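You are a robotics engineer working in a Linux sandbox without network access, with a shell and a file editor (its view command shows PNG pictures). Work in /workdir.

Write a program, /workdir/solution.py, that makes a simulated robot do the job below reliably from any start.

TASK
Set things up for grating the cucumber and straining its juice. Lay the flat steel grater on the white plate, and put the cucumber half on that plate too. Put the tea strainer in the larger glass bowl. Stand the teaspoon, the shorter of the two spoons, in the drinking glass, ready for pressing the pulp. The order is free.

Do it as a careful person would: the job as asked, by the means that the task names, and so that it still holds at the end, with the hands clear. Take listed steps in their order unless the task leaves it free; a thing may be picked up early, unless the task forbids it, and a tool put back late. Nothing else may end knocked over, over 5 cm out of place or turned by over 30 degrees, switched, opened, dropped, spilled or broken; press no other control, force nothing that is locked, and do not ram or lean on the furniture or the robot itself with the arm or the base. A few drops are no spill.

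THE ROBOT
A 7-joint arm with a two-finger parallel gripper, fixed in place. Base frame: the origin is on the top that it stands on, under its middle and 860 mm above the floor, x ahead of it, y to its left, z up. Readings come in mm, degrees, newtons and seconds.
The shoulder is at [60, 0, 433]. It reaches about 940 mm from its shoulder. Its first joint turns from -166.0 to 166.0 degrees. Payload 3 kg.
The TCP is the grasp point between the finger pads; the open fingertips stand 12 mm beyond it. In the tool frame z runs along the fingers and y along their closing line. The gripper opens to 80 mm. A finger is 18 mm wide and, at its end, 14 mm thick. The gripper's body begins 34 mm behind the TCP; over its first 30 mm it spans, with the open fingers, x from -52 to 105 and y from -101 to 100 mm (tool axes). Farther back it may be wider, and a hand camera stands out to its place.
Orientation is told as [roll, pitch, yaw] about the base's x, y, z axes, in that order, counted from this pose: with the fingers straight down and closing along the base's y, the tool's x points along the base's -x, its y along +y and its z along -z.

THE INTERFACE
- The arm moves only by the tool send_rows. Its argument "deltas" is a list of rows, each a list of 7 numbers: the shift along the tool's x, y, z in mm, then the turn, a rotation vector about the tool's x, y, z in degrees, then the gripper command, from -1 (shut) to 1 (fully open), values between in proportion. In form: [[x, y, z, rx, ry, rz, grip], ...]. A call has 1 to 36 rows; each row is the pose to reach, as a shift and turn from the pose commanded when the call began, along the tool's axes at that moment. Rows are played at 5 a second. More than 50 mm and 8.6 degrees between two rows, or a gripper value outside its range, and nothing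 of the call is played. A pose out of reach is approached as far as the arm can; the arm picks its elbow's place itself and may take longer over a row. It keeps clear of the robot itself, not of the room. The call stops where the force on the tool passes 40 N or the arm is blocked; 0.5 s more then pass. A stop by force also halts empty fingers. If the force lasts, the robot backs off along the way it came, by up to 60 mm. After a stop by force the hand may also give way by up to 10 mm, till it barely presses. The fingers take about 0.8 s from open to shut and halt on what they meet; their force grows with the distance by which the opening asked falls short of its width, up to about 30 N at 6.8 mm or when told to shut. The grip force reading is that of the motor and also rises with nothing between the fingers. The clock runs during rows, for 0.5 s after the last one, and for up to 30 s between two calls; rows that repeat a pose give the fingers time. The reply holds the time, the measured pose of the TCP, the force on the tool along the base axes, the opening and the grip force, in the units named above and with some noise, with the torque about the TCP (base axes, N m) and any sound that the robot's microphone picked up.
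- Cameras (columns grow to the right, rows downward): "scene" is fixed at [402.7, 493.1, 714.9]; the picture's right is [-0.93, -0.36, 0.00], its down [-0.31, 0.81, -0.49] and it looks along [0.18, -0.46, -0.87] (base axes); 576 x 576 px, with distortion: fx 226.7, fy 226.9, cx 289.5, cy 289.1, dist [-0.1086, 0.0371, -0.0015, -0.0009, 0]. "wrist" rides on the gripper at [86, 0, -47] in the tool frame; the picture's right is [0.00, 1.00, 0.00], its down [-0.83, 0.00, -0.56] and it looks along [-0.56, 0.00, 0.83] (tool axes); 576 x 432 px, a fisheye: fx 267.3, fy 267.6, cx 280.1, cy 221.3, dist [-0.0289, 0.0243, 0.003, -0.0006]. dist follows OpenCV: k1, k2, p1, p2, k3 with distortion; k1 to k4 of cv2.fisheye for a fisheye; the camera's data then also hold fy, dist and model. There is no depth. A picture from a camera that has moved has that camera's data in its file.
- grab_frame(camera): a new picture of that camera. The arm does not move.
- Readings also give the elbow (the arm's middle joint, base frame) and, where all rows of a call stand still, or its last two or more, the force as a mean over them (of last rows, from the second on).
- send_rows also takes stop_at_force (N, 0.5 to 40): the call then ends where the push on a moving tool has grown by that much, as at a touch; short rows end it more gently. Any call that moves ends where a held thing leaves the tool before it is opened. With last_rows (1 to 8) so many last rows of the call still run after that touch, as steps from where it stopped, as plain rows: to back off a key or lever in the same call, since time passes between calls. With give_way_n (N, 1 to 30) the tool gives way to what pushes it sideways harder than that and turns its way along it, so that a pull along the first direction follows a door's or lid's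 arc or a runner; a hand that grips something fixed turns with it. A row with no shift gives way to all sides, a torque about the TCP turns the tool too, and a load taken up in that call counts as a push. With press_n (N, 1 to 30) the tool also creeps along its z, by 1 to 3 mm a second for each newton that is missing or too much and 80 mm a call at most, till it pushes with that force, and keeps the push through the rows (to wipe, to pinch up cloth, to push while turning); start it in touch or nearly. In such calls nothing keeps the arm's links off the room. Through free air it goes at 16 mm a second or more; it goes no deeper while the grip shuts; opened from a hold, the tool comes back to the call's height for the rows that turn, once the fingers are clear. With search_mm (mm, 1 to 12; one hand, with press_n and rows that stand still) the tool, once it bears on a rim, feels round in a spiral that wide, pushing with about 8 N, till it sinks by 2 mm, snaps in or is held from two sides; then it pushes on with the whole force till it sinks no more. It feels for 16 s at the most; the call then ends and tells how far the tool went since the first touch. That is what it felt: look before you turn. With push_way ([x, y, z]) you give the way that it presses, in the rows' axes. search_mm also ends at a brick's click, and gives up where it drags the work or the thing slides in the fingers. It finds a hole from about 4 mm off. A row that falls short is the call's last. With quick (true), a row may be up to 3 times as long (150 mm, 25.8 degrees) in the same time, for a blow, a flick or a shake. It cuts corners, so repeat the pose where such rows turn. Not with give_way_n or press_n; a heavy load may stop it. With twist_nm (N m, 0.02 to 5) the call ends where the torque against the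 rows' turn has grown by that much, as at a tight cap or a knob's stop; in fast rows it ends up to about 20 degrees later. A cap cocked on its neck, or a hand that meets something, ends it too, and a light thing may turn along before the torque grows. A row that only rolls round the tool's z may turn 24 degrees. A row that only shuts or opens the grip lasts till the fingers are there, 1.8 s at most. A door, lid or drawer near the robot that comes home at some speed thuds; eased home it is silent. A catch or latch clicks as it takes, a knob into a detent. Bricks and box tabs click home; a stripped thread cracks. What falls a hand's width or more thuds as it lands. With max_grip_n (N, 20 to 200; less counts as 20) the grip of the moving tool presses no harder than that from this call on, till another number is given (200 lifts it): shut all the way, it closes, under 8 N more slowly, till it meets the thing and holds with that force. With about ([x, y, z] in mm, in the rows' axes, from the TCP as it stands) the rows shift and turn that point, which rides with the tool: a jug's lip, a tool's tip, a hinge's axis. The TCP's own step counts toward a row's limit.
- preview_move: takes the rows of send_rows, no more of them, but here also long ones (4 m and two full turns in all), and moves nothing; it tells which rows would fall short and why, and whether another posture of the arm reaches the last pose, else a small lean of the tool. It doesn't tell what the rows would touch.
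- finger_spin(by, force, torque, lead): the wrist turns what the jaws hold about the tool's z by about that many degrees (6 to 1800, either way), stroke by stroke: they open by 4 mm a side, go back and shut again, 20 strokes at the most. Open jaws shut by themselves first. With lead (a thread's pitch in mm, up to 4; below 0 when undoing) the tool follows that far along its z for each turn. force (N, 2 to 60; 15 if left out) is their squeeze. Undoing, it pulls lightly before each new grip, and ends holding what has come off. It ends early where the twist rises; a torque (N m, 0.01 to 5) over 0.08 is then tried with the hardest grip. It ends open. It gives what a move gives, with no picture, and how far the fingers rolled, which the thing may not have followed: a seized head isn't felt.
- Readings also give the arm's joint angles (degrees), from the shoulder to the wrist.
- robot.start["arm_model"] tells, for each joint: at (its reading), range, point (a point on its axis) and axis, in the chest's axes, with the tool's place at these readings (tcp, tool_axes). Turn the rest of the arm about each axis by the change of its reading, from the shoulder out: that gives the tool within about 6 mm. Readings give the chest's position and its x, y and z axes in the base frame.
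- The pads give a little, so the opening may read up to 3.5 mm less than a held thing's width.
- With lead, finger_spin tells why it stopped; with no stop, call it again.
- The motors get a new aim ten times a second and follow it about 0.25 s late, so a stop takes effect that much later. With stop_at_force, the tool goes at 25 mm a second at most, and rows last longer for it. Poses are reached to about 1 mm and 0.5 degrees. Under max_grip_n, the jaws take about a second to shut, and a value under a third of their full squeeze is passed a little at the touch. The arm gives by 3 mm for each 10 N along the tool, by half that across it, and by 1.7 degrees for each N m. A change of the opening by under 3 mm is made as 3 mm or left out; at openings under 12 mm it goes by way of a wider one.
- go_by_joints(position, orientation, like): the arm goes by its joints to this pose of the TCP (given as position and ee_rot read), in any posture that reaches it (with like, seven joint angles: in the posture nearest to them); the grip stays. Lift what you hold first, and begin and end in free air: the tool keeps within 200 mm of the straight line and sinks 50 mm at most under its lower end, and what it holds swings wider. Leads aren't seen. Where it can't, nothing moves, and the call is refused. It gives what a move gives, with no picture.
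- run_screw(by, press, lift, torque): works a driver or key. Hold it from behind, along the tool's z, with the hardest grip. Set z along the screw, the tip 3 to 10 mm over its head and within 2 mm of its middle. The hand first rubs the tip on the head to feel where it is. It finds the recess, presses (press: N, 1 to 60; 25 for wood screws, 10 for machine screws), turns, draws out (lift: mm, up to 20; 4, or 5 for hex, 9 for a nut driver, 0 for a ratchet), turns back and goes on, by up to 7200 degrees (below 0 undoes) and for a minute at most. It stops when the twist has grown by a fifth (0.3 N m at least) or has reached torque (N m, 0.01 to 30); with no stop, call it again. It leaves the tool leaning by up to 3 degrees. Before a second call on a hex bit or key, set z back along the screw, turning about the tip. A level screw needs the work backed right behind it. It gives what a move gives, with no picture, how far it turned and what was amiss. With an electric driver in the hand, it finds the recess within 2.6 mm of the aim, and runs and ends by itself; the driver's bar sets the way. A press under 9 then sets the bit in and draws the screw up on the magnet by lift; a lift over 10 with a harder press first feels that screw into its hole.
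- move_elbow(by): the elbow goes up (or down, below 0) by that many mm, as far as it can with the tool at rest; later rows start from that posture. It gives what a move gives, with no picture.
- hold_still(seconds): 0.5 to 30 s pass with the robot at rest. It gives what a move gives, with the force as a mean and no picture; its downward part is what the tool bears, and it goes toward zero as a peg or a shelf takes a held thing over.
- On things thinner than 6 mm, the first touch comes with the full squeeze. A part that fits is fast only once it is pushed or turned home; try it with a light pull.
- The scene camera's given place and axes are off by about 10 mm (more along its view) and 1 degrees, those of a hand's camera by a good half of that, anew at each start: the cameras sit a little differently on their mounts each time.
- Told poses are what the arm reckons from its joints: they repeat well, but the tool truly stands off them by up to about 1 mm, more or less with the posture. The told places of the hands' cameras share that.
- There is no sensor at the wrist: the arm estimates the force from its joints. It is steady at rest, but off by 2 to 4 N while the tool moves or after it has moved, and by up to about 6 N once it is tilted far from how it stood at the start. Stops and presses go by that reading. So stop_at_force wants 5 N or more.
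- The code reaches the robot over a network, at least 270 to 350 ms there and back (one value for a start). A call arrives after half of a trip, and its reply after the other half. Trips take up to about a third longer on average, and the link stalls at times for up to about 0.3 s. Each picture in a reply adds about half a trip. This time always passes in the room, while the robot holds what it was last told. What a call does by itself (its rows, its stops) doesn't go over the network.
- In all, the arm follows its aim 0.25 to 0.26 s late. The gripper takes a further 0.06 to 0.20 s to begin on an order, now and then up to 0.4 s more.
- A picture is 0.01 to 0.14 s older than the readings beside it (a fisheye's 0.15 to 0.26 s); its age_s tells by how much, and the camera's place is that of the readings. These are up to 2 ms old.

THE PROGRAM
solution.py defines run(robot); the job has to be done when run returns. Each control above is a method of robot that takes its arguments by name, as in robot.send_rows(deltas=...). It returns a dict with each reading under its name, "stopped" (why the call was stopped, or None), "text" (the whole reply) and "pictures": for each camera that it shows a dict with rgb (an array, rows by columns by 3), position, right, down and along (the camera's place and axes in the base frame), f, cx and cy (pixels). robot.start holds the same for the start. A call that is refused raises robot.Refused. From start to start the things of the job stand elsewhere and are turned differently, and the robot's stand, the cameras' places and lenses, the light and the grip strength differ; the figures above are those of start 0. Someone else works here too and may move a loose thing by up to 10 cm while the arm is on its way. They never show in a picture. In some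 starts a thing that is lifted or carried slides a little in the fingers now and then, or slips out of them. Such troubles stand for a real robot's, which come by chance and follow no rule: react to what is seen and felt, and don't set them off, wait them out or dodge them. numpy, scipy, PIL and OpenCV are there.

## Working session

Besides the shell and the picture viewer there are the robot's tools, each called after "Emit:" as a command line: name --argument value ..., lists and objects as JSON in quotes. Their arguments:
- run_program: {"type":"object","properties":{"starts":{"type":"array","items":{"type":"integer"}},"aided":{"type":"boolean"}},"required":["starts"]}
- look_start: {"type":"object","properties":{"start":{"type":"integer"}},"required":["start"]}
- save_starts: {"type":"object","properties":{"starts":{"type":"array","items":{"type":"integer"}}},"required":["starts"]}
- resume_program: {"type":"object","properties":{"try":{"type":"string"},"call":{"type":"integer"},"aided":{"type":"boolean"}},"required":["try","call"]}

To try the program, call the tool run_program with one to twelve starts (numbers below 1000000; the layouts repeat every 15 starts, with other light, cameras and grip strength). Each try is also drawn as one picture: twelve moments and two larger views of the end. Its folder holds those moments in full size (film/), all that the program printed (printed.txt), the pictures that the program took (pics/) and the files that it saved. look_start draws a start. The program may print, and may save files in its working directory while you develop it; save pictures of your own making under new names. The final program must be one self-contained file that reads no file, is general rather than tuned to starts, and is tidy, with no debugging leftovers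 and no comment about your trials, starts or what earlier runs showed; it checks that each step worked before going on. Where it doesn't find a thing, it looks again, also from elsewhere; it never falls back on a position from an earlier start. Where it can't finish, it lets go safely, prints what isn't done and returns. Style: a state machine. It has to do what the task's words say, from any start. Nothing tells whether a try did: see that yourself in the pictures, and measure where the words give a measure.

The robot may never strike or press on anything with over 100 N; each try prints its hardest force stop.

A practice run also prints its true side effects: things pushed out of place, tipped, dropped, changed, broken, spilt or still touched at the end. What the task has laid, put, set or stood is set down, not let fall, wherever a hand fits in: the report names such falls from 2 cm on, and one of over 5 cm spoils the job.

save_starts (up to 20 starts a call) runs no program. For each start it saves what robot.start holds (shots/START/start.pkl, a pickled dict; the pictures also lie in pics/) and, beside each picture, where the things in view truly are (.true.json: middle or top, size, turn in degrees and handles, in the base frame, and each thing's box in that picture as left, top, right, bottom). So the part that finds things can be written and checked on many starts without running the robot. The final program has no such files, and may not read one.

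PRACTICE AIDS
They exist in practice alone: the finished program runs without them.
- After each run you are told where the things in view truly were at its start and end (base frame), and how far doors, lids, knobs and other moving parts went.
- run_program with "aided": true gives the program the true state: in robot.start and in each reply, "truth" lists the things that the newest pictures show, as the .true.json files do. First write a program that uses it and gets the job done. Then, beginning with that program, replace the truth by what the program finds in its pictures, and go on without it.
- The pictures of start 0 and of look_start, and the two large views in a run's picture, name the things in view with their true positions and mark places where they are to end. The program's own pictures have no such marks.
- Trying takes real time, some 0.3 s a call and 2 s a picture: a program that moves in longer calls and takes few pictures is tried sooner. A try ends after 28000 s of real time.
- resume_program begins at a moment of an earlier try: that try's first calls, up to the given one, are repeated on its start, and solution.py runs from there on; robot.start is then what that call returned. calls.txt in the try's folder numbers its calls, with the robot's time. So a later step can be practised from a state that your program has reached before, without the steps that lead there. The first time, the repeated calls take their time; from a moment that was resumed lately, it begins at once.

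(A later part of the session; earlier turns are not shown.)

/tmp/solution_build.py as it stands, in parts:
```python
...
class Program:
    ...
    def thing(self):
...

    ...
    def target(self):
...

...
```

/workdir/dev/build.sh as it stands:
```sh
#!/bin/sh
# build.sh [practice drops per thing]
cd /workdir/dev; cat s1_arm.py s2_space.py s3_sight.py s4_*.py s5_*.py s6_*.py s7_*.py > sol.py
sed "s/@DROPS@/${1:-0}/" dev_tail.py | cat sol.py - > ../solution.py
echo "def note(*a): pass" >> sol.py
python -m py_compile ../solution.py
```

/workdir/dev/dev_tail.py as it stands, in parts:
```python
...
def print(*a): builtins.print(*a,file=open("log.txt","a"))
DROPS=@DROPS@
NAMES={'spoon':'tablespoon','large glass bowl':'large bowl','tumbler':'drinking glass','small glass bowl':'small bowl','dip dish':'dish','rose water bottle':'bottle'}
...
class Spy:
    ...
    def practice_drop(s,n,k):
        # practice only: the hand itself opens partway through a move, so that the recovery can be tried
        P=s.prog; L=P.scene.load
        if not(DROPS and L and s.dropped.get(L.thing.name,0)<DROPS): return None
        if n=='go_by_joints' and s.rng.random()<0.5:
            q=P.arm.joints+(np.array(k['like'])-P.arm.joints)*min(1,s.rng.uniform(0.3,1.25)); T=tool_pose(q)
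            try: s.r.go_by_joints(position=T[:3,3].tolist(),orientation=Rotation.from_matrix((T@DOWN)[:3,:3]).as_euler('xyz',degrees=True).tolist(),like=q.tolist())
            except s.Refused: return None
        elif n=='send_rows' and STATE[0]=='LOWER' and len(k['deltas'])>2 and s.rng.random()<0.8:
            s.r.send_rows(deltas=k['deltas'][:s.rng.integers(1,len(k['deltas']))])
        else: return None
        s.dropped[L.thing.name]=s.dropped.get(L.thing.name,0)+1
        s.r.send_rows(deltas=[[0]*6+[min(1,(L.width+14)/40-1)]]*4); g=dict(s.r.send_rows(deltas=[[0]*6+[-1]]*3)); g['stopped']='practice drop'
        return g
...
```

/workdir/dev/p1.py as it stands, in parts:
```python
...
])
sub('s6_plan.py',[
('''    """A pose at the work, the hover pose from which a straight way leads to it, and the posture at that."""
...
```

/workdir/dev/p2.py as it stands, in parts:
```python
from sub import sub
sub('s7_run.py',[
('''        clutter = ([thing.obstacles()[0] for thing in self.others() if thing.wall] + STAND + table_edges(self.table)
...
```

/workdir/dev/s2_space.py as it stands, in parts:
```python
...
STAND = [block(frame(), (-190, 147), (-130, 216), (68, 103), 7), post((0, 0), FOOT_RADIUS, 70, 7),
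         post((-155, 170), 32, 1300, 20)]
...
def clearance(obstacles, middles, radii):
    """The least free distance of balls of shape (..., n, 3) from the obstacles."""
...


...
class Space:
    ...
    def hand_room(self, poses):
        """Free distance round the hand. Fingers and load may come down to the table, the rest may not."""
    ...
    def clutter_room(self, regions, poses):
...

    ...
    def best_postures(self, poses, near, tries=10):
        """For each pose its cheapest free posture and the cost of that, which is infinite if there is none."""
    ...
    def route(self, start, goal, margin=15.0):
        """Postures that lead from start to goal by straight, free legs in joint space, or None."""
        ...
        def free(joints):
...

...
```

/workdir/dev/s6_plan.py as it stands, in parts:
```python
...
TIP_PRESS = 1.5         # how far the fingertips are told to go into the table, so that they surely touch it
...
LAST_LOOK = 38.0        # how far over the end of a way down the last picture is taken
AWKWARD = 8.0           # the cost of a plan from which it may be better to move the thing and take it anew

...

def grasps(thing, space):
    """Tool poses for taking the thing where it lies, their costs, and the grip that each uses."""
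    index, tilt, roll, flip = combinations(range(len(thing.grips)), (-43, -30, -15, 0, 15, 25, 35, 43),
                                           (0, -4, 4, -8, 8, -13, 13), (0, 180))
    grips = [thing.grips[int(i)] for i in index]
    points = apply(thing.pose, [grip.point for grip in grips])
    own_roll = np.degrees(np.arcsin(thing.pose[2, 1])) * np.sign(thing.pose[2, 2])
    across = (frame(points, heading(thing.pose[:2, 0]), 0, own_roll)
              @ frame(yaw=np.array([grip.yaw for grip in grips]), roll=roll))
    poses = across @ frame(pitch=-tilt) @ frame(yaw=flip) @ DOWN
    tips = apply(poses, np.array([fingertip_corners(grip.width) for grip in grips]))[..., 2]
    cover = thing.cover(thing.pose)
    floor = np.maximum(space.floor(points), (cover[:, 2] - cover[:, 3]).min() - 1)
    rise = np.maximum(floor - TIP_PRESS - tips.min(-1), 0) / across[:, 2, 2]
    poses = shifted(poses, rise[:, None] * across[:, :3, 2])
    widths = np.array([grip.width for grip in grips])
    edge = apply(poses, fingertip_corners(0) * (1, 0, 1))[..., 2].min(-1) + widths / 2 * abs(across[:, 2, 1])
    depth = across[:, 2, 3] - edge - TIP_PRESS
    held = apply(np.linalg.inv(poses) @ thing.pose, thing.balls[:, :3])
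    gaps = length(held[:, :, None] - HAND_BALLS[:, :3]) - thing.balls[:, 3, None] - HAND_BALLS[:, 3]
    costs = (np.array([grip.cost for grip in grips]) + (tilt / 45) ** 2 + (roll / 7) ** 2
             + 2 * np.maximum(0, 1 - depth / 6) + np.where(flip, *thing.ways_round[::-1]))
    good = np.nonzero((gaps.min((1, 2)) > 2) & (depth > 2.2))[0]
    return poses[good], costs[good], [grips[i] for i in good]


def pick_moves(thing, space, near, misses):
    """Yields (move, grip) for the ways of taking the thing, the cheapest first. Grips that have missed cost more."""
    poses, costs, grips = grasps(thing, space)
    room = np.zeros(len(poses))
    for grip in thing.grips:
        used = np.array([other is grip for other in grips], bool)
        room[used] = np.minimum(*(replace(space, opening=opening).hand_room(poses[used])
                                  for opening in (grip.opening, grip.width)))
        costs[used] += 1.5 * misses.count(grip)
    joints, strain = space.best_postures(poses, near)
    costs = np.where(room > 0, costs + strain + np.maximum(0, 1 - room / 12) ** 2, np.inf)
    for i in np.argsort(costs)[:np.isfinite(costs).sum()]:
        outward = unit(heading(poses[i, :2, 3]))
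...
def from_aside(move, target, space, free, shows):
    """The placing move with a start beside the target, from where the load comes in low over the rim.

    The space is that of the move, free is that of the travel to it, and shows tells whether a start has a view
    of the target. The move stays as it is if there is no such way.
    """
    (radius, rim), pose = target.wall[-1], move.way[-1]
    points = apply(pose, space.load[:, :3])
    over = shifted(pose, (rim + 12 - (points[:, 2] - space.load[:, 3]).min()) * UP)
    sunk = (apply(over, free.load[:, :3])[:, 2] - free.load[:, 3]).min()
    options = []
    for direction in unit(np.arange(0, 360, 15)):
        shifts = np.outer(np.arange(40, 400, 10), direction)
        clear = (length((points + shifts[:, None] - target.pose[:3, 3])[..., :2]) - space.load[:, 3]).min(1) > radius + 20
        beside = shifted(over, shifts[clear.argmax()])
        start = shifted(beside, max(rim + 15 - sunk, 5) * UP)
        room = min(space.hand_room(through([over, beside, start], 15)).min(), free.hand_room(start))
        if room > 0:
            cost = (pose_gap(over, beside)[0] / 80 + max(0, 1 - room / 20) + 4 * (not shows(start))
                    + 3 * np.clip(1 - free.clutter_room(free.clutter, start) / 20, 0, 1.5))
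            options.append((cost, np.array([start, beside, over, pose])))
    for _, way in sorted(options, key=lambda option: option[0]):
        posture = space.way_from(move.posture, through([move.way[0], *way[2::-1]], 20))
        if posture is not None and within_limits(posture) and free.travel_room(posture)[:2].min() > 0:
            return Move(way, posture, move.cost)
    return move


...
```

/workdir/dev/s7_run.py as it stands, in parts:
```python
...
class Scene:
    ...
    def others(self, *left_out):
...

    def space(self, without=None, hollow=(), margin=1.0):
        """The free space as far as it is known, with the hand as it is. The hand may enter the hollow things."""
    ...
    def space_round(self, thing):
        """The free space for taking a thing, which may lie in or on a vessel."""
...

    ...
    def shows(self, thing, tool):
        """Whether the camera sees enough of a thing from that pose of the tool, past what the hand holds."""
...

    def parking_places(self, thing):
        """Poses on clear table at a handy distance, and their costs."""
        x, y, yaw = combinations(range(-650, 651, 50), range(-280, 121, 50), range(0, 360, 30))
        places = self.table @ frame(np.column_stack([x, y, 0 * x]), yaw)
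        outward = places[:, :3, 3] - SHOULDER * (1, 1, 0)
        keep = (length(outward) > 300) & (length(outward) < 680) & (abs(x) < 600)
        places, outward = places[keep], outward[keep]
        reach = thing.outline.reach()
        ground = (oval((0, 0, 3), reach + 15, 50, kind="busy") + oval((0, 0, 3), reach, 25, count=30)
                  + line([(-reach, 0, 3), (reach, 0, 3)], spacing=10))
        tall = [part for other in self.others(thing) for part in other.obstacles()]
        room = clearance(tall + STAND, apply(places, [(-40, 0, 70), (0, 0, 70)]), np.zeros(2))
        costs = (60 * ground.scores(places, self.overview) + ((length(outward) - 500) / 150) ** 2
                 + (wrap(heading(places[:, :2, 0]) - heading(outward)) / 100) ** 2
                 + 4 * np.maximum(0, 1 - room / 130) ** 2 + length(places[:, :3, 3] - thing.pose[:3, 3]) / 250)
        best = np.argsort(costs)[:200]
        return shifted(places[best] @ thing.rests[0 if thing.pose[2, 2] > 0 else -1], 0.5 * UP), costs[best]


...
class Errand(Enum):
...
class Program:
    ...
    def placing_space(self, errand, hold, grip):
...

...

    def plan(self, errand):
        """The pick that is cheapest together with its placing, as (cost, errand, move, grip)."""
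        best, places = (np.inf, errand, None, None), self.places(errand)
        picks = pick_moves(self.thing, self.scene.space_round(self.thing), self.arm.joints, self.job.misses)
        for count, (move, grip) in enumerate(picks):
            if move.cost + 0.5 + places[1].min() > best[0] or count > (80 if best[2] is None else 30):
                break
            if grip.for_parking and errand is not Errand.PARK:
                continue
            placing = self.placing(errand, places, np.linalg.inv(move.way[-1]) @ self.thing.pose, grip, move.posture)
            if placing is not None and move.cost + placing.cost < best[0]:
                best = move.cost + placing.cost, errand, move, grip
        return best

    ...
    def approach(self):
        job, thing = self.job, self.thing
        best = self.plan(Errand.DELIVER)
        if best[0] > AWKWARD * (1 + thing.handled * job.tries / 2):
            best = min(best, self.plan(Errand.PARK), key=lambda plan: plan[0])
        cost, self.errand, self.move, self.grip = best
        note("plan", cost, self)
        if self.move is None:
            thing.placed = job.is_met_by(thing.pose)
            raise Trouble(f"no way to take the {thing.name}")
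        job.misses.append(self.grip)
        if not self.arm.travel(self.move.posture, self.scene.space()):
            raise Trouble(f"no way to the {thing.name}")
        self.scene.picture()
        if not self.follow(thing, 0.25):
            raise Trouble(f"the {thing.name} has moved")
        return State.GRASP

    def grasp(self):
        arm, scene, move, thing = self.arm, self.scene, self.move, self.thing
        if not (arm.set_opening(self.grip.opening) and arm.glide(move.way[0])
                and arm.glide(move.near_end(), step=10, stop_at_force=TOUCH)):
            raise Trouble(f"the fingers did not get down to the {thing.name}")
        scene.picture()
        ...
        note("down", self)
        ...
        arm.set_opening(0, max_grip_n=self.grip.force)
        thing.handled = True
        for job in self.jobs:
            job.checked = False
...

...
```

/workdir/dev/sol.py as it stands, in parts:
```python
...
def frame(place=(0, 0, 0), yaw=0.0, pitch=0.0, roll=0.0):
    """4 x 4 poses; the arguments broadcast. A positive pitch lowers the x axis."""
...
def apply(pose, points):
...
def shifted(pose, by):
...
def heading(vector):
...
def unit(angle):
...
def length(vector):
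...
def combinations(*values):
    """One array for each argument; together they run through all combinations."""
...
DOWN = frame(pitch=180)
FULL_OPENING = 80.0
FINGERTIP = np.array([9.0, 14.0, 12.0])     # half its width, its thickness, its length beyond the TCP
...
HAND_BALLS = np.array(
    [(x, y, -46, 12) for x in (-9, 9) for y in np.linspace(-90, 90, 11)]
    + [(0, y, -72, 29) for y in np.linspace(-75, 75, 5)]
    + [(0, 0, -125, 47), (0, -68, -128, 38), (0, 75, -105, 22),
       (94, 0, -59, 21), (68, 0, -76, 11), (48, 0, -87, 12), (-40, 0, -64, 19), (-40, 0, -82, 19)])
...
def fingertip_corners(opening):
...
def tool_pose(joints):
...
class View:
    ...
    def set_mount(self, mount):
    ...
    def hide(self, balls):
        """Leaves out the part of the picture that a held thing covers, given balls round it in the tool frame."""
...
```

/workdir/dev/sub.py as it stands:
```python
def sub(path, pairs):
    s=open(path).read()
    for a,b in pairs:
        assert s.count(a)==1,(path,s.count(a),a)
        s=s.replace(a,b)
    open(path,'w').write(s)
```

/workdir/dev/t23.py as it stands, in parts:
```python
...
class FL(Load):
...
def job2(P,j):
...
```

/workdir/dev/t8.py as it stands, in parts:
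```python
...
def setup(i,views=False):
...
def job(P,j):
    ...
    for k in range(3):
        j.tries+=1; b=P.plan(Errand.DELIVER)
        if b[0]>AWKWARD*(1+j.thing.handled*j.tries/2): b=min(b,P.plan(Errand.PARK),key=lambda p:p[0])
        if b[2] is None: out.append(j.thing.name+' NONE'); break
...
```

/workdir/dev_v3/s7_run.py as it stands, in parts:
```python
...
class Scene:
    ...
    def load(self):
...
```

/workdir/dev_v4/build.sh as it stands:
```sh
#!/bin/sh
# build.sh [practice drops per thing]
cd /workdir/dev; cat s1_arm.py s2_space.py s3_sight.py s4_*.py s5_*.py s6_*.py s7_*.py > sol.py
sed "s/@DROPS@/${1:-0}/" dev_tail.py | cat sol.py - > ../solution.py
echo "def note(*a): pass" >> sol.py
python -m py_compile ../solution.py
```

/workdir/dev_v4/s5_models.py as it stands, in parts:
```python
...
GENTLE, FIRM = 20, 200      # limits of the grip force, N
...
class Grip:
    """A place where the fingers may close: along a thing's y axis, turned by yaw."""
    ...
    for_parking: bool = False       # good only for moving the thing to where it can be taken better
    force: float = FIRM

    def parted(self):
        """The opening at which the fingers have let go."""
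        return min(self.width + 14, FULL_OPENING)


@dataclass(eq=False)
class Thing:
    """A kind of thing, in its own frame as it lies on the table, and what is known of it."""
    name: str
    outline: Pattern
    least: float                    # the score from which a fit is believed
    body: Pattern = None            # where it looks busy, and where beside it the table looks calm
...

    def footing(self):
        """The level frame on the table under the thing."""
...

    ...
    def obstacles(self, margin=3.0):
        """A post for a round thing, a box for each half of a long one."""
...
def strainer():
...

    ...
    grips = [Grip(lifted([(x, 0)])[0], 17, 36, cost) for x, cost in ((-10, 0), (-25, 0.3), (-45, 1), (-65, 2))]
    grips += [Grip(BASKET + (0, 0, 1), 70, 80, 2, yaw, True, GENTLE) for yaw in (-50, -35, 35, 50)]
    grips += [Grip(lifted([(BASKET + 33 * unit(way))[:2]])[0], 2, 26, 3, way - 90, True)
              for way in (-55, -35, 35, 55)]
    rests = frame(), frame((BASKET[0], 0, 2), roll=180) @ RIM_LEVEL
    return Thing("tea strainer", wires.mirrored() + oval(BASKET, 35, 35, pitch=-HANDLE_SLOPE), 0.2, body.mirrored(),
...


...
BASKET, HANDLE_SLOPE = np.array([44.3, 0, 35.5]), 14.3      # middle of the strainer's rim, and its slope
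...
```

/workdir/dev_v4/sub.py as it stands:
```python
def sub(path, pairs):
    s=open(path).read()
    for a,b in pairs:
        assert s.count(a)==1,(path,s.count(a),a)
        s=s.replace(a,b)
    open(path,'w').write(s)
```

```bash
cd /workdir/dev; cat > p3.py <<'E'
from sub import sub
sub('s5_models.py',[
('''    force: float = FIRM

''','''    force: float = FIRM
    twist: float = 0.0              # the fingers stand askew by so much, and turn the thing as they close

    def skewed(self, twist):
        opening = (self.width + 2 * FINGERTIP[0] * abs(unit(twist)[1]) + 12) / unit(twist)[0]
        return replace(self, twist=twist, opening=opening, cost=self.cost + abs(twist) / 20, for_parking=True)

    def turned(self, pose, share=1.0):
        """The pose of the thing once the fingers have closed, or on its way there."""
        point = apply(pose, [self.point])[0]
        return frame(point, share * self.twist) @ frame(-point) @ pose

'''),
('''    def footing(self):''','''    def skewed_grips(self):
        """Grips for when the hand has no room across the thing."""
        grips = [grip.skewed(twist) for grip in self.grips if not grip.yaw for twist in (-60, -45, -25, 25, 45, 60)]
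        return [grip for grip in grips if grip.opening <= FULL_OPENING]

    def footing(self):'''),
])
sub('s6_plan.py',[
('''def grasps(thing, space):
    """Tool poses for taking the thing where it lies, their costs, and the grip that each uses."""
    index, tilt, roll, flip = combinations(range(len(thing.grips)), (-43, -30, -15, 0, 15, 25, 35, 43),
                                           (0, -4, 4, -8, 8, -13, 13), (0, 180))
    grips = [thing.grips[int(i)] for i in index]
    points = apply(thing.pose, [grip.point for grip in grips])
    own_roll = np.degrees(np.arcsin(thing.pose[2, 1])) * np.sign(thing.pose[2, 2])
    across = (frame(points, heading(thing.pose[:2, 0]), 0, own_roll)
              @ frame(yaw=np.array([grip.yaw for grip in grips]), roll=roll))
    poses = across @ frame(pitch=-tilt) @ frame(yaw=flip) @ DOWN
    tips = apply(poses, np.array([fingertip_corners(grip.width) for grip in grips]))[..., 2]
    cover = thing.cover(thing.pose)
    floor = np.maximum(space.floor(points), (cover[:, 2] - cover[:, 3]).min() - 1)
    rise = np.maximum(floor - TIP_PRESS - tips.min(-1), 0) / across[:, 2, 2]
    poses = shifted(poses, rise[:, None] * across[:, :3, 2])
    widths = np.array([grip.width for grip in grips])
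    edge = apply(poses, fingertip_corners(0) * (1, 0, 1))[..., 2].min(-1) + widths / 2 * abs(across[:, 2, 1])
    depth = across[:, 2, 3] - edge - TIP_PRESS
    held = apply(np.linalg.inv(poses) @ thing.pose, thing.balls[:, :3])
    gaps = length(held[:, :, None] - HAND_BALLS[:, :3]) - thing.balls[:, 3, None] - HAND_BALLS[:, 3]
    costs = (np.array([grip.cost for grip in grips]) + (tilt / 45) ** 2 + (roll / 7) ** 2
             + 2 * np.maximum(0, 1 - depth / 6) + np.where(flip, *thing.ways_round[::-1]))
    good = np.nonzero((gaps.min((1, 2)) > 2) & (depth > 2.2))[0]
    return poses[good], costs[good], [grips[i] for i in good]


def pick_moves(thing, space, near, misses):
    """Yields (move, grip) for the ways of taking the thing, the cheapest first. Grips that have missed cost more."""
    poses, costs, grips = grasps(thing, space)
    room = np.zeros(len(poses))
    for grip in thing.grips:
        used = np.array([other is grip for other in grips], bool)
        room[used] = np.minimum(*(replace(space, opening=opening).hand_room(poses[used])
                                  for opening in (grip.opening, grip.width)))
        costs[used] += 1.5 * misses.count(grip)
    joints, strain = space.best_postures(poses, near)
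    costs = np.where(room > 0, costs + strain + np.maximum(0, 1 - room / 12) ** 2, np.inf)
    for i''','''def grasps(thing, grip, space):
    """Free tool poses for taking the thing where it lies by that grip, and their costs."""
    tilt, roll, flip = combinations((-43, -30, -15, 0, 15, 25, 35, 43), (0, -4, 4, -8, 8, -13, 13), (0, 180))
    pose, point = grip.turned(thing.pose), apply(thing.pose, [grip.point])
    own_roll = np.degrees(np.arcsin(pose[2, 1])) * np.sign(pose[2, 2])
    across = frame(point, heading(pose[:2, 0]), 0, own_roll) @ frame(yaw=grip.yaw, roll=roll)
    poses = across @ frame(pitch=-tilt) @ frame(yaw=flip) @ DOWN
    tips, cover = apply(poses, fingertip_corners(grip.width))[..., 2], thing.cover(pose)
    floor = max(space.floor(point)[0], (cover[:, 2] - cover[:, 3]).min() - 1)
    rise = np.maximum(floor - TIP_PRESS - tips.min(-1), 0) / across[:, 2, 2]
    poses = shifted(poses, rise[:, None] * across[:, :3, 2])
    edge = apply(poses, fingertip_corners(0) * (1, 0, 1))[..., 2].min(-1) + grip.width / 2 * abs(across[:, 2, 1])
    depth = point[0, 2] - edge - TIP_PRESS
    held = apply(np.linalg.inv(poses), cover[:, :3])
    gaps = length(held[:, :, None] - HAND_BALLS[:, :3]) - cover[:, 3, None] - HAND_BALLS[:, 3]
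    room = np.minimum(*(replace(space, opening=opening).hand_room(poses) for opening in (grip.opening, grip.width)))
    costs = (grip.cost + (tilt / 45) ** 2 + (roll / 7) ** 2 + np.where(flip, *thing.ways_round[::-1])
             + 2 * np.maximum(0, 1 - depth / 6) + np.maximum(0, 1 - room / 12) ** 2)
    good = (gaps.min((1, 2)) > 2) & (depth > 2.2) & (room > 0)
    return [(pose, cost, grip) for pose, cost in zip(poses[good], costs[good])]


def turns_freely(thing, grip, space):
    """Whether the thing comes no nearer to an obstacle than it may, as the fingers turn it."""
    covers = np.array([thing.cover(grip.turned(thing.pose, share)) for share in (0, 0.3, 0.6, 1)])
    room = clearance(space.obstacles + space.vessels + STAND, covers[..., :3], covers[0, :, 3])
    return room.min() >= min(room[0] - 2, 0)


def pick_moves(thing, grips, space, near, misses):
    """Yields (move, grip) for the ways of taking the thing, the cheapest first. Grips that have missed cost more."""
    options = [option for grip in grips if turns_freely(thing, grip, space) for option in grasps(thing, grip, space)]
    if not options:
        return
    poses, costs, grips = zip(*sorted(options, key=lambda option: option[1])[:1000])
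    poses = np.array(poses)
    joints, strain = space.best_postures(poses, near)
    costs = costs + strain + [1.5 * misses.count(grip) for grip in grips]
    for i'''),
])
sub('s7_run.py',[
('''    def plan(self, errand):
        """The pick that is cheapest together with its placing, as (cost, errand, move, grip)."""
        best, places = (np.inf, errand, None, None), self.places(errand)
        picks = pick_moves(self.thing, self.scene.space_round(self.thing), self.arm.joints, self.job.misses)
''','''    def plan(self, errand, grips):
        """The pick that is cheapest together with its placing, as (cost, errand, move, grip)."""
        best, places = (np.inf, errand, None, None), self.places(errand)
        picks = pick_moves(self.thing, grips, self.scene.space_round(self.thing), self.arm.joints, self.job.misses)
'''),
('''            if grip.for_parking and errand is not Errand.PARK:
                continue
            placing = self.placing(errand, places, np.linalg.inv(move.way[-1]) @ self.thing.pose, grip, move.posture)
''','''            hold = np.linalg.inv(move.way[-1]) @ grip.turned(self.thing.pose)
            placing = self.placing(errand, places, hold, grip, move.posture)
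'''),
('''        best = self.plan(Errand.DELIVER)
        if best[0] > AWKWARD * (1 + thing.handled * job.tries / 2):
            best = min(best, self.plan(Errand.PARK), key=lambda plan: plan[0])
''','''        best = self.plan(Errand.DELIVER, [grip for grip in thing.grips if not grip.for_parking])
        if best[0] > AWKWARD * (1 + thing.handled * job.tries / 2):
            best = min(best, self.plan(Errand.PARK, thing.grips), key=lambda plan: plan[0])
        if best[2] is None or len(job.misses) > 2:
            best = min(best, self.plan(Errand.PARK, thing.skewed_grips()), key=lambda plan: plan[0])
'''),
('''        thing.handled = True
''','''        thing.pose, thing.handled = self.grip.turned(thing.pose), True
'''),
])
E
python p3.py; ./build.sh 0
sed -i 's/b=P.plan(Errand.DELIVER)/b=P.plan(Errand.DELIVER,[g for g in j.thing.grips if not g.for_parking])/; s/P.plan(Errand.PARK)/P.plan(Errand.PARK,j.thing.grips)/' t8.py t23.py
cat > t25.py <<'E'
from t8 import *
res=pickle.load(open(sys.argv[1],'rb')); last=None; left=[]; cnt={}
for i,name,ok,pose in res:
    if ok: continue
    if i!=last: P=setup(i); S=P.scene; last=i
    th=S.things[name]; p0=th.pose; th.pose=pose; t0=time.time()
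    g=next(pick_moves(th,list(th.grips)+th.skewed_grips(),S.space_round(th),P.arm.joints,[]),None)
    c=cnt.setdefault(name,[0,0]); c[1]+=1
    if g is None:
        c[0]+=1; left.append((i,name,ok,pose)); cv=th.cover(pose)
        near=sorted((float(clearance(t.obstacles(0),cv[:,:3]*(1,1,0),cv[:,3])),t.name) for t in S.others(th) if t.wall)[:2]
        print(i,name[:8],'r%.0f'%length(pose[:2,3]),'up' if pose[2,2]>0 else 'over','zone %.0f'%clearance(S.space().zones,cv[:,:3],cv[:,3]),'stand %.0f'%clearance(STAND,cv[:,:3]*(1,1,0)+(0,0,80),cv[:,3]),[(round(a),b[:5]) for a,b in near])
    th.pose=p0
print(cnt); pickle.dump(left,open(sys.argv[1]+'2','wb'))
E
(timeout 560 python t25.py /tmp/drop0.pkl > /tmp/a.txt 2>&1 &) ; timeout 560 python t25.py /tmp/drop8.pkl > /tmp/b.txt 2>&1; sleep 15; cat /tmp/a.txt /tmp/b.txt
```

```text
0 cucumber r507 up zone 348 stand 304 [(20, 'plate'), (176, 'small')]
0 tea stra r624 up zone 19 stand 321 [(1, 'large'), (110, 'bottl')]
0 tea stra r679 up zone 9 stand 346 [(39, 'large'), (100, 'bottl')]
0 tea stra r629 over zone 27 stand 341 [(15, 'large'), (116, 'bottl')]
0 teaspoon r725 up zone 371 stand 491 [(131, 'plate'), (164, 'drink')]
0 teaspoon r906 up zone 141 stand 678 [(4, 'drink'), (122, 'dish')]
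0 teaspoon r811 up zone 95 stand 574 [(1, 'drink'), (150, 'plate')]
1 grater r463 up zone 287 stand 157 [(7, 'plate'), (70, 'small')]
1 cucumber r672 up zone 3 stand 374 [(32, 'plate'), (84, 'bottl')]
1 cucumber r700 up zone 32 stand 411 [(23, 'drink'), (30, 'plate')]
1 tea stra r632 up zone 11 stand 321 [(4, 'large'), (79, 'bottl')]
1 tea stra r409 over zone 473 stand 198 [(174, 'plate'), (269, 'small')]
1 tea stra r632 up zone 15 stand 335 [(9, 'large'), (148, 'bottl')]
1 tea stra r266 over zone 410 stand 49 [(138, 'plate'), (140, 'small')]
1 tea stra r645 up zone 45 stand 328 [(12, 'large'), (119, 'bottl')]
1 tea stra r359 over zone 85 stand 21 [(10, 'small'), (15, 'large')]
1 teaspoon r669 over zone 5 stand 399 [(16, 'plate'), (39, 'drink')]
1 teaspoon r745 over zone 123 stand 475 [(26, 'drink'), (94, 'plate')]
2 grater r230 up zone 321 stand 5 [(2, 'small'), (42, 'plate')]
2 tea stra r302 over zone 199 stand 120 [(3, 'large'), (11, 'small')]
2 tea stra r305 over zone 164 stand 61 [(18, 'large'), (38, 'small')]
2 tea stra r253 over zone 169 stand -22 [(18, 'large'), (32, 'small')]
2 teaspoon r619 up zone 59 stand 424 [(8, 'drink'), (103, 'bottl')]
2 teaspoon r713 up zone 16 stand 492 [(54, 'drink'), (148, 'bottl')]
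3 tea stra r384 over zone 146 stand 92 [(23, 'large'), (29, 'small')]
3 tea stra r514 over zone 29 stand 171 [(46, 'bottl'), (50, 'plate')]
3 tea stra r314 over zone 189 stand -20 [(53, 'small'), (86, 'large')]
3 tea stra r515 over zone 75 stand 193 [(3, 'plate'), (10, 'large')]
3 tea stra r344 over zone 297 stand 127 [(32, 'plate'), (41, 'small')]
3 tea stra r425 over zone 142 stand 154 [(8, 'large'), (13, 'plate')]
3 tea stra r414 over zone 152 stand 105 [(3, 'plate'), (35, 'large')]
3 tea stra r618 over zone 22 stand 328 [(23, 'large'), (121, 'bottl')]
3 teaspoon r866 over zone 18 stand 621 [(28, 'drink'), (160, 'dish')]
3 teaspoon r645 up zone 222 stand 436 [(12, 'plate'), (120, 'drink')]
4 grater r554 up zone 2 stand 291 [(13, 'plate'), (72, 'large')]
4 cucumber r456 up zone 380 stand 216 [(54, 'plate'), (211, 'small')]
4 cucumber r492 up zone 318 stand 266 [(3, 'plate'), (204, 'small')]
4 cucumber r406 up zone 386 stand 183 [(55, 'plate'), (178, 'small')]
4 cucumber r454 up zone 406 stand 211 [(85, 'plate'), (219, 'small')]
4 tea stra r422 over zone 55 stand 202 [(36, 'plate'), (45, 'large')]
4 tea stra r570 over zone 1 stand 346 [(16, 'large'), (55, 'plate')]
4 tea stra r442 over zone 1 stand 172 [(20, 'large'), (156, 'small')]
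4 tea stra r529 over zone 12 stand 299 [(25, 'plate'), (41, 'large')]
4 teaspoon r913 up zone 81 stand 685 [(39, 'drink'), (94, 'dish')]
4 teaspoon r931 over zone 54 stand 686 [(17, 'dish'), (79, 'drink')]
5 tea stra r379 over zone 154 stand 130 [(14, 'large'), (73, 'small')]
5 tea stra r359 over zone 137 stand 88 [(17, 'large'), (71, 'small')]
6 cucumber r466 up zone 134 stand 167 [(11, 'large'), (53, 'small')]
6 cucumber r404 up zone 208 stand 116 [(3, 'small'), (35, 'large')]
6 tea stra r658 over zone 23 stand 360 [(41, 'bottl'), (52, 'large')]
6 tea stra r323 over zone 414 stand 102 [(72, 'plate'), (113, 'small')]
6 tea stra r611 over zone 18 stand 331 [(8, 'large'), (55, 'bottl')]
6 tea stra r641 up zone 2 stand 341 [(45, 'large'), (69, 'bottl')]
6 teaspoon r602 over zone 7 stand 307 [(38, 'large'), (46, 'drink')]
7 grater r363 up zone 338 stand 173 [(23, 'plate'), (87, 'small')]
7 grater r370 up zone 227 stand 110 [(18, 'plate'), (54, 'small')]
7 cucumber r367 up zone 326 stand 154 [(18, 'plate'), (74, 'small')]
7 tea stra r442 over zone 136 stand 125 [(78, 'large'), (86, 'small')]
7 tea stra r474 over zone 100 stand 166 [(26, 'large'), (99, 'small')]
7 tea stra r514 over zone 21 stand 185 [(59, 'bottl'), (61, 'large')]
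7 tea stra r378 over zone 165 stand 81 [(15, 'small'), (117, 'large')]
7 tea stra r404 over zone 190 stand 100 [(54, 'small'), (77, 'plate')]
{'cucumber half': [10, 11], 'tea strainer': [35, 35], 'teaspoon': [12, 26], 'grater': [5, 7]}
8 grater r828 up zone 53 stand 522 [(4, 'plate'), (34, 'drink')]
8 cucumber r791 up zone 19 stand 514 [(2, 'plate'), (75, 'drink')]
8 cucumber r463 up zone 185 stand 192 [(3, 'small'), (38, 'plate')]
8 cucumber r630 up zone 7 stand 332 [(10, 'plate'), (70, 'bottl')]
8 tea stra r245 over zone 288 stand -22 [(13, 'small'), (209, 'plate')]
8 tea stra r404 over zone 36 stand 85 [(50, 'large'), (90, 'small')]
8 tea stra r309 over zone 196 stand 44 [(25, 'small'), (114, 'large')]
8 tea stra r289 over zone 189 stand 30 [(44, 'small'), (107, 'large')]
8 teaspoon r893 up zone 103 stand 652 [(34, 'drink'), (123, 'plate')]
8 teaspoon r875 up zone 27 stand 625 [(4, 'drink'), (100, 'plate')]
8 teaspoon r956 up zone 41 stand 712 [(36, 'drink'), (126, 'dish')]
8 teaspoon r887 over zone 186 stand 678 [(123, 'drink'), (200, 'plate')]
8 teaspoon r938 up zone 89 stand 704 [(22, 'drink'), (170, 'dish')]
8 teaspoon r912 over zone 75 stand 669 [(3, 'drink'), (140, 'plate')]
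8 teaspoon r939 over zone 81 stand 721 [(20, 'drink'), (171, 'dish')]
9 tea stra r345 over zone 357 stand 81 [(29, 'plate'), (63, 'small')]
9 tea stra r409 over zone 80 stand 117 [(29, 'large'), (95, 'small')]
9 tea stra r442 over zone 509 stand 180 [(157, 'plate'), (253, 'small')]
9 teaspoon r720 up zone 27 stand 410 [(5, 'drink'), (99, 'plate')]
10 cucumber r189 up zone 402 stand 8 [(71, 'plate'), (292, 'small')]
10 tea stra r411 over zone 99 stand 172 [(23, 'large'), (26, 'plate')]
11 grater r912 up zone 390 stand 712 [(280, 'dish'), (289, 'plate')]
11 cucumber r555 up zone 426 stand 361 [(15, 'plate'), (240, 'small')]
11 tea stra r200 over zone 324 stand -23 [(11, 'small'), (211, 'plate')]
11 tea stra r191 over zone 389 stand 2 [(31, 'small'), (203, 'plate')]
11 tea stra r369 over zone 125 stand 22 [(43, 'small'), (96, 'large')]
11 teaspoon r895 up zone 35 stand 667 [(88, 'drink'), (120, 'dish')]
11 teaspoon r878 up zone 50 stand 597 [(4, 'drink'), (96, 'dish')]
12 grater r360 up zone 173 stand 149 [(17, 'plate'), (30, 'small')]
12 cucumber r537 up zone 313 stand 337 [(8, 'plate'), (221, 'small')]
12 tea stra r341 over zone 62 stand 40 [(14, 'small'), (72, 'large')]
12 tea stra r303 over zone 125 stand -25 [(43, 'small'), (58, 'large')]
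12 tea stra r359 over zone 76 stand 78 [(29, 'large'), (80, 'small')]
12 teaspoon r842 up zone 217 stand 654 [(129, 'drink'), (173, 'dish')]
12 teaspoon r882 up zone 182 stand 657 [(97, 'drink'), (163, 'dish')]
12 teaspoon r876 up zone 141 stand 620 [(65, 'drink'), (109, 'dish')]
12 teaspoon r897 over zone 132 stand 671 [(63, 'drink'), (67, 'dish')]
13 grater r365 up zone 372 stand 157 [(59, 'small'), (64, 'plate')]
13 cucumber r540 up zone 495 stand 345 [(3, 'plate'), (281, 'small')]
13 cucumber r380 up zone 416 stand 180 [(42, 'plate'), (115, 'small')]
13 tea stra r560 over zone 9 stand 225 [(56, 'large'), (58, 'bottl')]
13 tea stra r464 over zone 87 stand 141 [(4, 'small'), (112, 'large')]
13 tea stra r488 over zone 54 stand 167 [(46, 'large'), (140, 'small')]
13 tea stra r399 over zone 196 stand 155 [(22, 'small'), (108, 'plate')]
13 tea stra r461 over zone 150 stand 157 [(54, 'small'), (98, 'plate')]
13 tea stra r339 over zone 422 stand 79 [(38, 'plate'), (68, 'small')]
13 teaspoon r737 up zone 131 stand 440 [(16, 'drink'), (114, 'plate')]
13 teaspoon r888 up zone 23 stand 609 [(51, 'drink'), (121, 'dish')]
14 grater r984 up zone 396 stand 768 [(193, 'plate'), (320, 'dish')]
14 grater r916 up zone 340 stand 691 [(108, 'plate'), (294, 'drink')]
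14 tea stra r264 over zone 329 stand 44 [(51, 'small'), (213, 'large')]
14 teaspoon r973 up zone 16 stand 735 [(37, 'drink'), (151, 'dish')]
14 teaspoon r967 up zone 2 stand 697 [(56, 'drink'), (145, 'dish')]
14 teaspoon r874 up zone 44 stand 595 [(2, 'drink'), (165, 'plate')]
{'grater': [6, 8], 'cucumber half': [8, 9], 'tea strainer': [21, 21], 'teaspoon': [19, 37]}
```

```bash
cd /workdir/dev; cat > p4.py <<'E'
from sub import sub
sub('s5_models.py',[
("frame((BASKET[0], 0, 2), roll=180)","frame((BASKET[0], 0, 2.5), roll=180)"),
('''    grips += [Grip(BASKET + (0, 0, 1), 70, 80, 2, yaw, True, GENTLE) for yaw in (-50, -35, 35, 50)]
''','''    grips += [Grip(BASKET + (0, 0, 1), 70, 80, 2, yaw, True, GENTLE) for yaw in (-50, -35, 35, 50)]
    grips += [Grip(BASKET + (2, 0, -9), 68, 80, 3, yaw, True, GENTLE) for yaw in (-55, -30, 0, 30, 55)]
'''),
("for grip in self.grips if not grip.yaw for twist","for grip in self.grips if not grip.for_parking for twist"),
("grips = [grip.skewed(twist) for grip in self.grips if not grip.for_parking for twist in (-60, -45, -25, 25, 45, 60)]",
 "grips = [grip.skewed(twist) for grip in self.grips for twist in (-60, -45, -25, 25, 45, 60)\n                 if not grip.for_parking]"),
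])
sub('s6_plan.py',[
('''                    + 3 * np.clip(1 - free.clutter_room(free.clutter, start) / 20, 0, 1.5))
''','''                    + 3 * np.clip(1 - free.clutter_room(free.clutter, start) / 30, 0, 1.5)
                    + max(0, length(apply(start, space.load[:, :3]).mean(0)[:2]) - HANDY_REACH) / 50)
'''),
('''AWKWARD = 8.0 ''','''HANDY_REACH = 680.0     # up to here a thing on the table can be taken from any side
AWKWARD = 8.0 '''),
])
sub('s7_run.py',[("(length(outward) < 680)","(length(outward) < HANDY_REACH)")])
E
python p4.py; ./build.sh 0
cat > t26.py <<'E'
from t23 import *
import t23
rng=np.random.default_rng(2); cnt={}; left=[]
def carry2(P,errand,move,grip):
    S=P.scene; th=P.thing; hold=np.linalg.inv(move.way[-1])@th.pose; S.load=FL(th,hold); P.arm.width=grip.width
    S.view=S.overview[0]; v=S.view; v.opening=grip.width; v.set_mount(S.mount); v.hide(S.load.cover())
    m=P.placing(errand,P.places(errand),hold,grip,move.posture)
    if errand is Errand.DELIVER: m=from_aside(m,P.target,P.placing_space(errand,hold,grip),S.space(),lambda T:S.shows(P.target,T))
    sp=S.space(); ends=tool_pose([move.posture,m.posture]); cl=[r for r in sp.clutter if sp.clutter_room([r],ends).min()>-20]
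    for shrink in (0,45,2000):
        rt=replace(sp,clutter=[replace(r,margin=r.margin-shrink) for r in cl]).route(move.posture,m.posture)
        if rt is not None: break
    Q=np.concatenate([np.repeat([move.posture],15,0)]+[np.linspace(a,b,60//len(rt)) for a,b in zip([move.posture,*rt],rt)]+[np.repeat([m.posture],20,0)]); W=tool_pose(Q)@hold
    S.load=None; P.arm.width=80; n=0
    for k in range(60):
        if n>=8: break
        w=W[rng.integers(len(W))]
        th.pose=frame(w[:3,3]*(1,1,0)+np.r_[rng.normal(0,22,2),0],heading(w[:2,0])+rng.normal(0,25))@th.rests[-1 if rng.random()<0.2 else 0]
        c=th.cover(th.pose); tall=[o for t in S.others(th) for o in t.obstacles(0)]+STAND[1:]
        if clearance(tall,c[:,:3],c[:,3])<0: continue
        n+=1; spc=S.space_round(th)
        g=next(pick_moves(th,th.grips,spc,P.arm.joints,[]),None); k_=cnt.setdefault(th.name,[0,0,0]); k_[2]+=1
        if g is None:
            k_[1]+=1; g=next(pick_moves(th,th.skewed_grips(),spc,P.arm.joints,[]),None)
        if g is None:
            k_[0]+=1; left.append((I,th.name,{n:t.pose for n,t in S.things.items()}))
            near=sorted((float(clearance(t.obstacles(0),c[:,:3]*(1,1,0),c[:,3])),t.name) for t in S.others(th))[:2]
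            print(I,th.name[:8],'r%.0f'%length(th.pose[:2,3]),'up' if th.pose[2,2]>0 else 'over','z%.0f'%clearance(S.space().zones,c[:,:3],c[:,3]),'st%.0f'%clearance(STAND,c[:,:3]*(1,1,0)+(0,0,80),c[:,3]),[(round(a),b[:5]) for a,b in near],flush=True)
    th.pose=m.way[-1]@hold; P.arm.joints=m.posture
    if errand is Errand.DELIVER: P.target.filled=True
    return ''
t23.carry=carry2
for I in map(int,sys.argv[1:]):
    P=setup(I,True); [job2(P,j) for j in P.jobs]
print(cnt); pickle.dump(left,open(f'/tmp/left{sys.argv[1]}.pkl','wb'))
E
timeout 570 python t26.py 0 1 2 3 4 5 6 7 > /tmp/a.txt 2>&1 & timeout 570 python t26.py 8 9 10 11 12 13 14 > /tmp/b.txt 2>&1; wait; cat /tmp/a.txt /tmp/b.txt
```

```text
0 teaspoon r834 up z222 st572 [(5, 'table'), (17, 'drink')]
2 cucumber r432 up z184 st238 [(14, 'plate'), (60, 'grate')]
5 grater r912 up z434 st657 [(49, 'teasp'), (63, 'table')]
5 teaspoon r690 up z103 st426 [(1, 'drink'), (58, 'plate')]
7 cucumber r394 up z284 st158 [(1, 'tea s'), (15, 'plate')]
{'grater': [1, 1, 64], 'cucumber half': [2, 2, 64], 'tea strainer': [0, 0, 80], 'teaspoon': [2, 7, 64]}
8 teaspoon r919 up z341 st734 [(65, 'table'), (230, 'grate')]
8 teaspoon r954 up z343 st759 [(38, 'table'), (255, 'grate')]
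8 teaspoon r917 up z309 st706 [(34, 'table'), (195, 'grate')]
8 teaspoon r918 up z65 st658 [(1, 'drink'), (50, 'table')]
8 teaspoon r978 up z330 st766 [(11, 'table'), (257, 'grate')]
8 teaspoon r952 up z170 st753 [(16, 'table'), (132, 'drink')]
9 teaspoon r795 up z53 st494 [(21, 'drink'), (105, 'table')]
9 teaspoon r736 over z50 st432 [(10, 'drink'), (79, 'plate')]
14 grater r929 up z497 st704 [(150, 'table'), (166, 'teasp')]
14 teaspoon r837 up z57 st539 [(10, 'drink'), (144, 'plate')]
{'grater': [1, 2, 56], 'cucumber half': [0, 0, 56], 'tea strainer': [0, 0, 72], 'teaspoon': [9, 10, 72]}
```

```bash
cd /workdir/dev; cat > p5.py <<'E'
from sub import sub
sub('dev_tail.py',[
('''        if n=='go_by_joints' and s.rng.random()<0.5:''','''        if L.thing.name=='teaspoon' and SPOON_IN:
            if not(n=='send_rows' and STATE[0]=='LOWER' and 'stop_at_force' in k): return None
        elif n=='go_by_joints' and s.rng.random()<0.4:'''),
("DROPS=@DROPS@","DROPS=@DROPS@; SPOON_IN=True"),
])
E
python p5.py; ./build.sh 1
```

```text
(no output)
```

Emit:
run_program --starts '[31,35,36,37,38]' --aided true

```text
start 31: the program ran to its end; ended at 639 s after 319 calls; force stops 0; side effects: none; picture: runs/013_start31/film.png
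truly, at the start (base frame, mm): grater middle [863.0, 36.0, 2.0], turned 73.0 degrees; plate middle [419.0, 326.0, 11.0], turned 91.0 degrees; cucumber half middle [501.0, 125.0, 19.0], turned -79.0 degrees; tea strainer middle [412.0, -62.0, 24.0], turned 1.0 degrees; large glass bowl middle [193.0, 463.0, 35.0], turned -98.0 degrees; teaspoon middle [734.0, 236.0, 7.0], turned 108.0 degrees; tumbler middle [616.0, 393.0, 46.0], turned -129.0 degrees
truly, at the end (base frame, mm): grater middle [466.0, 314.0, 18.0], turned 45.0 degrees; plate middle [419.0, 326.0, 11.0], turned 91.0 degrees; cucumber half middle [394.0, 281.0, 25.0], turned -87.0 degrees; tea strainer middle [157.0, 426.0, 58.0], turned 56.0 degrees; large glass bowl middle [186.0, 457.0, 35.0], turned -105.0 degrees; teaspoon middle [628.0, 397.0, 67.0], turned -159.0 degrees; tumbler middle [616.0, 393.0, 46.0], turned -129.0 degrees; lid middle [635.0, 641.0, 86.0], turned -6.0 degrees; spoon middle [835.0, 286.0, 9.0], turned 93.0 degrees; brown sugar jar middle [635.0, 641.0, 45.0], turned -6.0 degrees; lid middle [520.0, 631.0, 86.0], turned -6.0 degrees; gram flour jar middle [520.0, 631.0, 45.0], turned -6.0 degrees; lid middle [830.0, 626.0, 93.0], turned 10.0 degrees; honey jar middle [830.0, 626.0, 48.0], turned 10.0 degrees; mask brush middle [896.0, 267.0, 4.0], turned 98.0 degrees; rose water bottle middle [400.0, 626.0, 74.0], turned 8.0 degrees
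truly, parts that move: kitchen scale tare button slides from 0 (shut) to 2 (open) mm: -0 at the start, -0 to -0 on the way, -0 at the end; kettle switch turns from 0 (shut) to 14 (open) degrees: 0 at the start, 0 to 0 on the way, 0 at the end

start 35: the program ran to its end; ended at 1104 s after 555 calls; force stops 0; side effects: none; picture: runs/013_start35/film.png
truly, at the start (base frame, mm): grater middle [17.0, -874.0, 2.0], turned 6.0 degrees; plate middle [191.0, -466.0, 11.0], turned -14.0 degrees; cucumber half middle [-5.0, -688.0, 19.0], turned -115.0 degrees; tea strainer middle [0.0, -200.0, 24.0], turned 0.0 degrees; large glass bowl middle [494.0, -222.0, 35.0], turned -35.0 degrees; teaspoon middle [172.0, -748.0, 7.0], turned -135.0 degrees; tumbler middle [418.0, -532.0, 46.0], turned 96.0 degrees; small glass bowl middle [208.0, -250.0, 24.0], turned -90.0 degrees
truly, at the end (base frame, mm): grater middle [167.0, -511.0, 19.0], turned -180.0 degrees; plate middle [191.0, -466.0, 11.0], turned -14.0 degrees; cucumber half middle [246.0, -486.0, 25.0], turned -52.0 degrees; large glass bowl middle [494.0, -222.0, 35.0], turned -35.0 degrees; teaspoon middle [407.0, -530.0, 68.0], turned -71.0 degrees; tumbler middle [405.0, -544.0, 46.0], turned 92.0 degrees; lid middle [573.0, -570.0, 86.0], turned -96.0 degrees; lid middle [568.0, -450.0, 144.0], turned -82.0 degrees; gram flour jar middle [573.0, -570.0, 45.0], turned -96.0 degrees; lid middle [583.0, -685.0, 86.0], turned -96.0 degrees; rose water bottle middle [568.0, -450.0, 74.0], turned -82.0 degrees; brown sugar jar middle [583.0, -685.0, 45.0], turned -96.0 degrees; lid middle [568.0, -880.0, 93.0], turned -80.0 degrees; honey jar middle [568.0, -880.0, 48.0], turned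 -80.0 degrees; spoon middle [228.0, -885.0, 9.0], turned 3.0 degrees; small glass bowl middle [208.0, -250.0, 24.0], turned -90.0 degrees
truly, parts that move: kettle lid turns from 0 (shut) to 82 (open) degrees: -0 at the start, -0 to -0 on the way, -0 at the end; kettle switch turns from 0 (shut) to 14 (open) degrees: 0 at the start, 0 to 0 on the way, 0 at the end; top sink unit drawer slides from 0 (shut) to 475 (open) mm: 0 at the start, 0 to 0 on the way, 0 at the end; kitchen scale tare button slides from 0 (shut) to 2 (open) mm: -0 at the start, -0 to -0 on the way, -0 at the end

start 36: the program ran to its end; ended at 2631 s after 768 calls; force stops 0; side effects: strainer was dropped, not set down; tea strainer was let fall 13 cm into its place; picture: runs/013_start36/film.png
truly, at the start (base frame, mm): grater middle [711.0, 24.0, 2.0], turned 159.0 degrees; plate middle [444.0, 209.0, 11.0], turned 155.0 degrees; cucumber half middle [585.0, -41.0, 19.0], turned 0.0 degrees; tea strainer middle [317.0, -42.0, 24.0], turned 132.0 degrees; large glass bowl middle [239.0, 455.0, 35.0], turned 176.0 degrees; teaspoon middle [775.0, 271.0, 7.0], turned 84.0 degrees; tumbler middle [458.0, 514.0, 46.0], turned 58.0 degrees
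truly, at the end (base frame, mm): grater middle [406.0, 245.0, 19.0], turned 74.0 degrees; plate middle [444.0, 208.0, 11.0], turned 155.0 degrees; cucumber half middle [437.0, 157.0, 25.0], turned -11.0 degrees; tea strainer middle [320.0, 185.0, 19.0], turned -131.0 degrees; large glass bowl middle [239.0, 455.0, 35.0], turned 176.0 degrees; teaspoon middle [447.0, 521.0, 68.0], turned -25.0 degrees; tumbler middle [458.0, 514.0, 46.0], turned 58.0 degrees; lid middle [400.0, 621.0, 144.0], turned 8.0 degrees; lid middle [520.0, 626.0, 86.0], turned -6.0 degrees; rose water bottle middle [400.0, 621.0, 74.0], turned 8.0 degrees; gram flour jar middle [520.0, 626.0, 45.0], turned -6.0 degrees; lid middle [635.0, 636.0, 86.0], turned -6.0 degrees; brown sugar jar middle [635.0, 636.0, 45.0], turned -6.0 degrees; small glass bowl middle [200.0, 261.0, 24.0], turned 0.0 degrees; lid middle [830.0, 621.0, 93.0], turned 10.0 degrees; honey jar middle [830.0, 621.0, 48.0], turned 10.0 degrees
truly, parts that move: kitchen scale tare button slides from 0 (shut) to 2 (open) mm: -0 at the start, -0 to -0 on the way, -0 at the end; kettle switch turns from 0 (shut) to 14 (open) degrees: 0 at the start, 0 to 0 on the way, 0 at the end; dial turns from 0 (shut) to 355 (open) degrees: 0 at the start, 0 to 0 on the way, 0 at the end

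start 37: the program ran to its end; ended at 1802 s after 704 calls; force stops 0; side effects: none; picture: runs/013_start37/film.png
truly, at the start (base frame, mm): grater middle [700.0, -16.0, 2.0], turned 0.0 degrees; plate middle [500.0, 142.0, 11.0], turned 0.0 degrees; cucumber half middle [421.0, -30.0, 19.0], turned 22.0 degrees; tea strainer middle [324.0, 99.0, 24.0], turned -83.0 degrees; large glass bowl middle [172.0, 568.0, 35.0], turned -167.0 degrees; teaspoon middle [828.0, 2.0, 7.0], turned 83.0 degrees; tumbler middle [615.0, 467.0, 46.0], turned 72.0 degrees
truly, at the end (base frame, mm): grater middle [471.0, 184.0, 19.0], turned -121.0 degrees; plate middle [500.0, 142.0, 11.0], turned 0.0 degrees; cucumber half middle [466.0, 91.0, 25.0], turned 62.0 degrees; tea strainer middle [208.0, 551.0, 57.0], turned 160.0 degrees; large glass bowl middle [173.0, 567.0, 35.0], turned -169.0 degrees; teaspoon middle [638.0, 464.0, 71.0], turned -120.0 degrees; tumbler middle [618.0, 459.0, 46.0], turned 81.0 degrees; lid middle [400.0, 562.0, 144.0], turned 8.0 degrees; rose water bottle middle [400.0, 562.0, 74.0], turned 8.0 degrees; face cloth middle [-84.0, 502.0, 3.0], its own corners [[-205.0, 365.0, 4.0], [44.0, 378.0, 3.0], [33.0, 630.0, 4.0], [-216.0, 617.0, 4.0]], 100% lying open; small glass bowl middle [200.0, 202.0, 24.0], turned 0.0 degrees; lid middle [520.0, 567.0, 86.0], turned -6.0 degrees; gram flour jar middle [520.0, 567.0, 45.0], turned -6.0 degrees; green clay jar middle [182.0, 641.0, 617.0], turned -15.0 degrees; coffee jar middle [292.0, 594.0, 617.0], turned 27.0 degrees
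truly, parts that move: kitchen scale tare button slides from 0 (shut) to 2 (open) mm: -0 at the start, -0 to -0 on the way, -0 at the end; kettle switch turns from 0 (shut) to 14 (open) degrees: 0 at the start, 0 to 0 on the way, 0 at the end; kettle lid turns from 0 (shut) to 82 (open) degrees: -0 at the start, -0 to -0 on the way, -0 at the end; top sink unit drawer slides from 0 (shut) to 475 (open) mm: 0 at the start, 0 to 0 on the way, 0 at the end

start 38: the program ran to its end; ended at 1125 s after 536 calls; force stops 0; side effects: none; picture: runs/013_start38/film.png
truly, at the start (base frame, mm): grater middle [875.0, -39.0, 2.0], turned -35.0 degrees; plate middle [557.0, 322.0, 11.0], turned -151.0 degrees; cucumber half middle [655.0, -117.0, 19.0], turned 119.0 degrees; tea strainer middle [231.0, -54.0, 24.0], turned -167.0 degrees; large glass bowl middle [272.0, 482.0, 35.0], turned -152.0 degrees; teaspoon middle [851.0, 197.0, 7.0], turned 176.0 degrees; tumbler middle [820.0, 437.0, 46.0], turned 33.0 degrees
truly, at the end (base frame, mm): grater middle [967.0, -22.0, 2.0], turned -40.0 degrees; plate middle [557.0, 322.0, 11.0], turned -151.0 degrees; cucumber half middle [564.0, 276.0, 25.0], turned 160.0 degrees; tea strainer middle [300.0, 514.0, 58.0], turned -129.0 degrees; large glass bowl middle [272.0, 482.0, 35.0], turned -152.0 degrees; teaspoon middle [817.0, 450.0, 67.0], turned -65.0 degrees; tumbler middle [820.0, 437.0, 46.0], turned 33.0 degrees; lid middle [772.0, 565.0, 86.0], turned -6.0 degrees; brown sugar jar middle [772.0, 565.0, 45.0], turned -6.0 degrees; lid middle [657.0, 555.0, 86.0], turned -6.0 degrees; gram flour jar middle [657.0, 555.0, 45.0], turned -6.0 degrees; lid middle [967.0, 550.0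, 93.0], turned 10.0 degrees; honey jar middle [967.0, 550.0, 48.0], turned 10.0 degrees; lid middle [537.0, 550.0, 144.0], turned 8.0 degrees; rose water bottle middle [537.0, 550.0, 74.0], turned 8.0 degrees; spoon middle [972.0, 210.0, 9.0], turned 93.0 degrees
truly, parts that move: kitchen scale tare button slides from 0 (shut) to 2 (open) mm: -0 at the start, -0 to -0 on the way, -0 at the end; kettle switch turns from 0 (shut) to 14 (open) degrees: 0 at the start, 0 to 0 on the way, 0 at the end; kettle lid turns from 0 (shut) to 82 (open) degrees: -0 at the start, -0 to -0 on the way, -0 at the end
```

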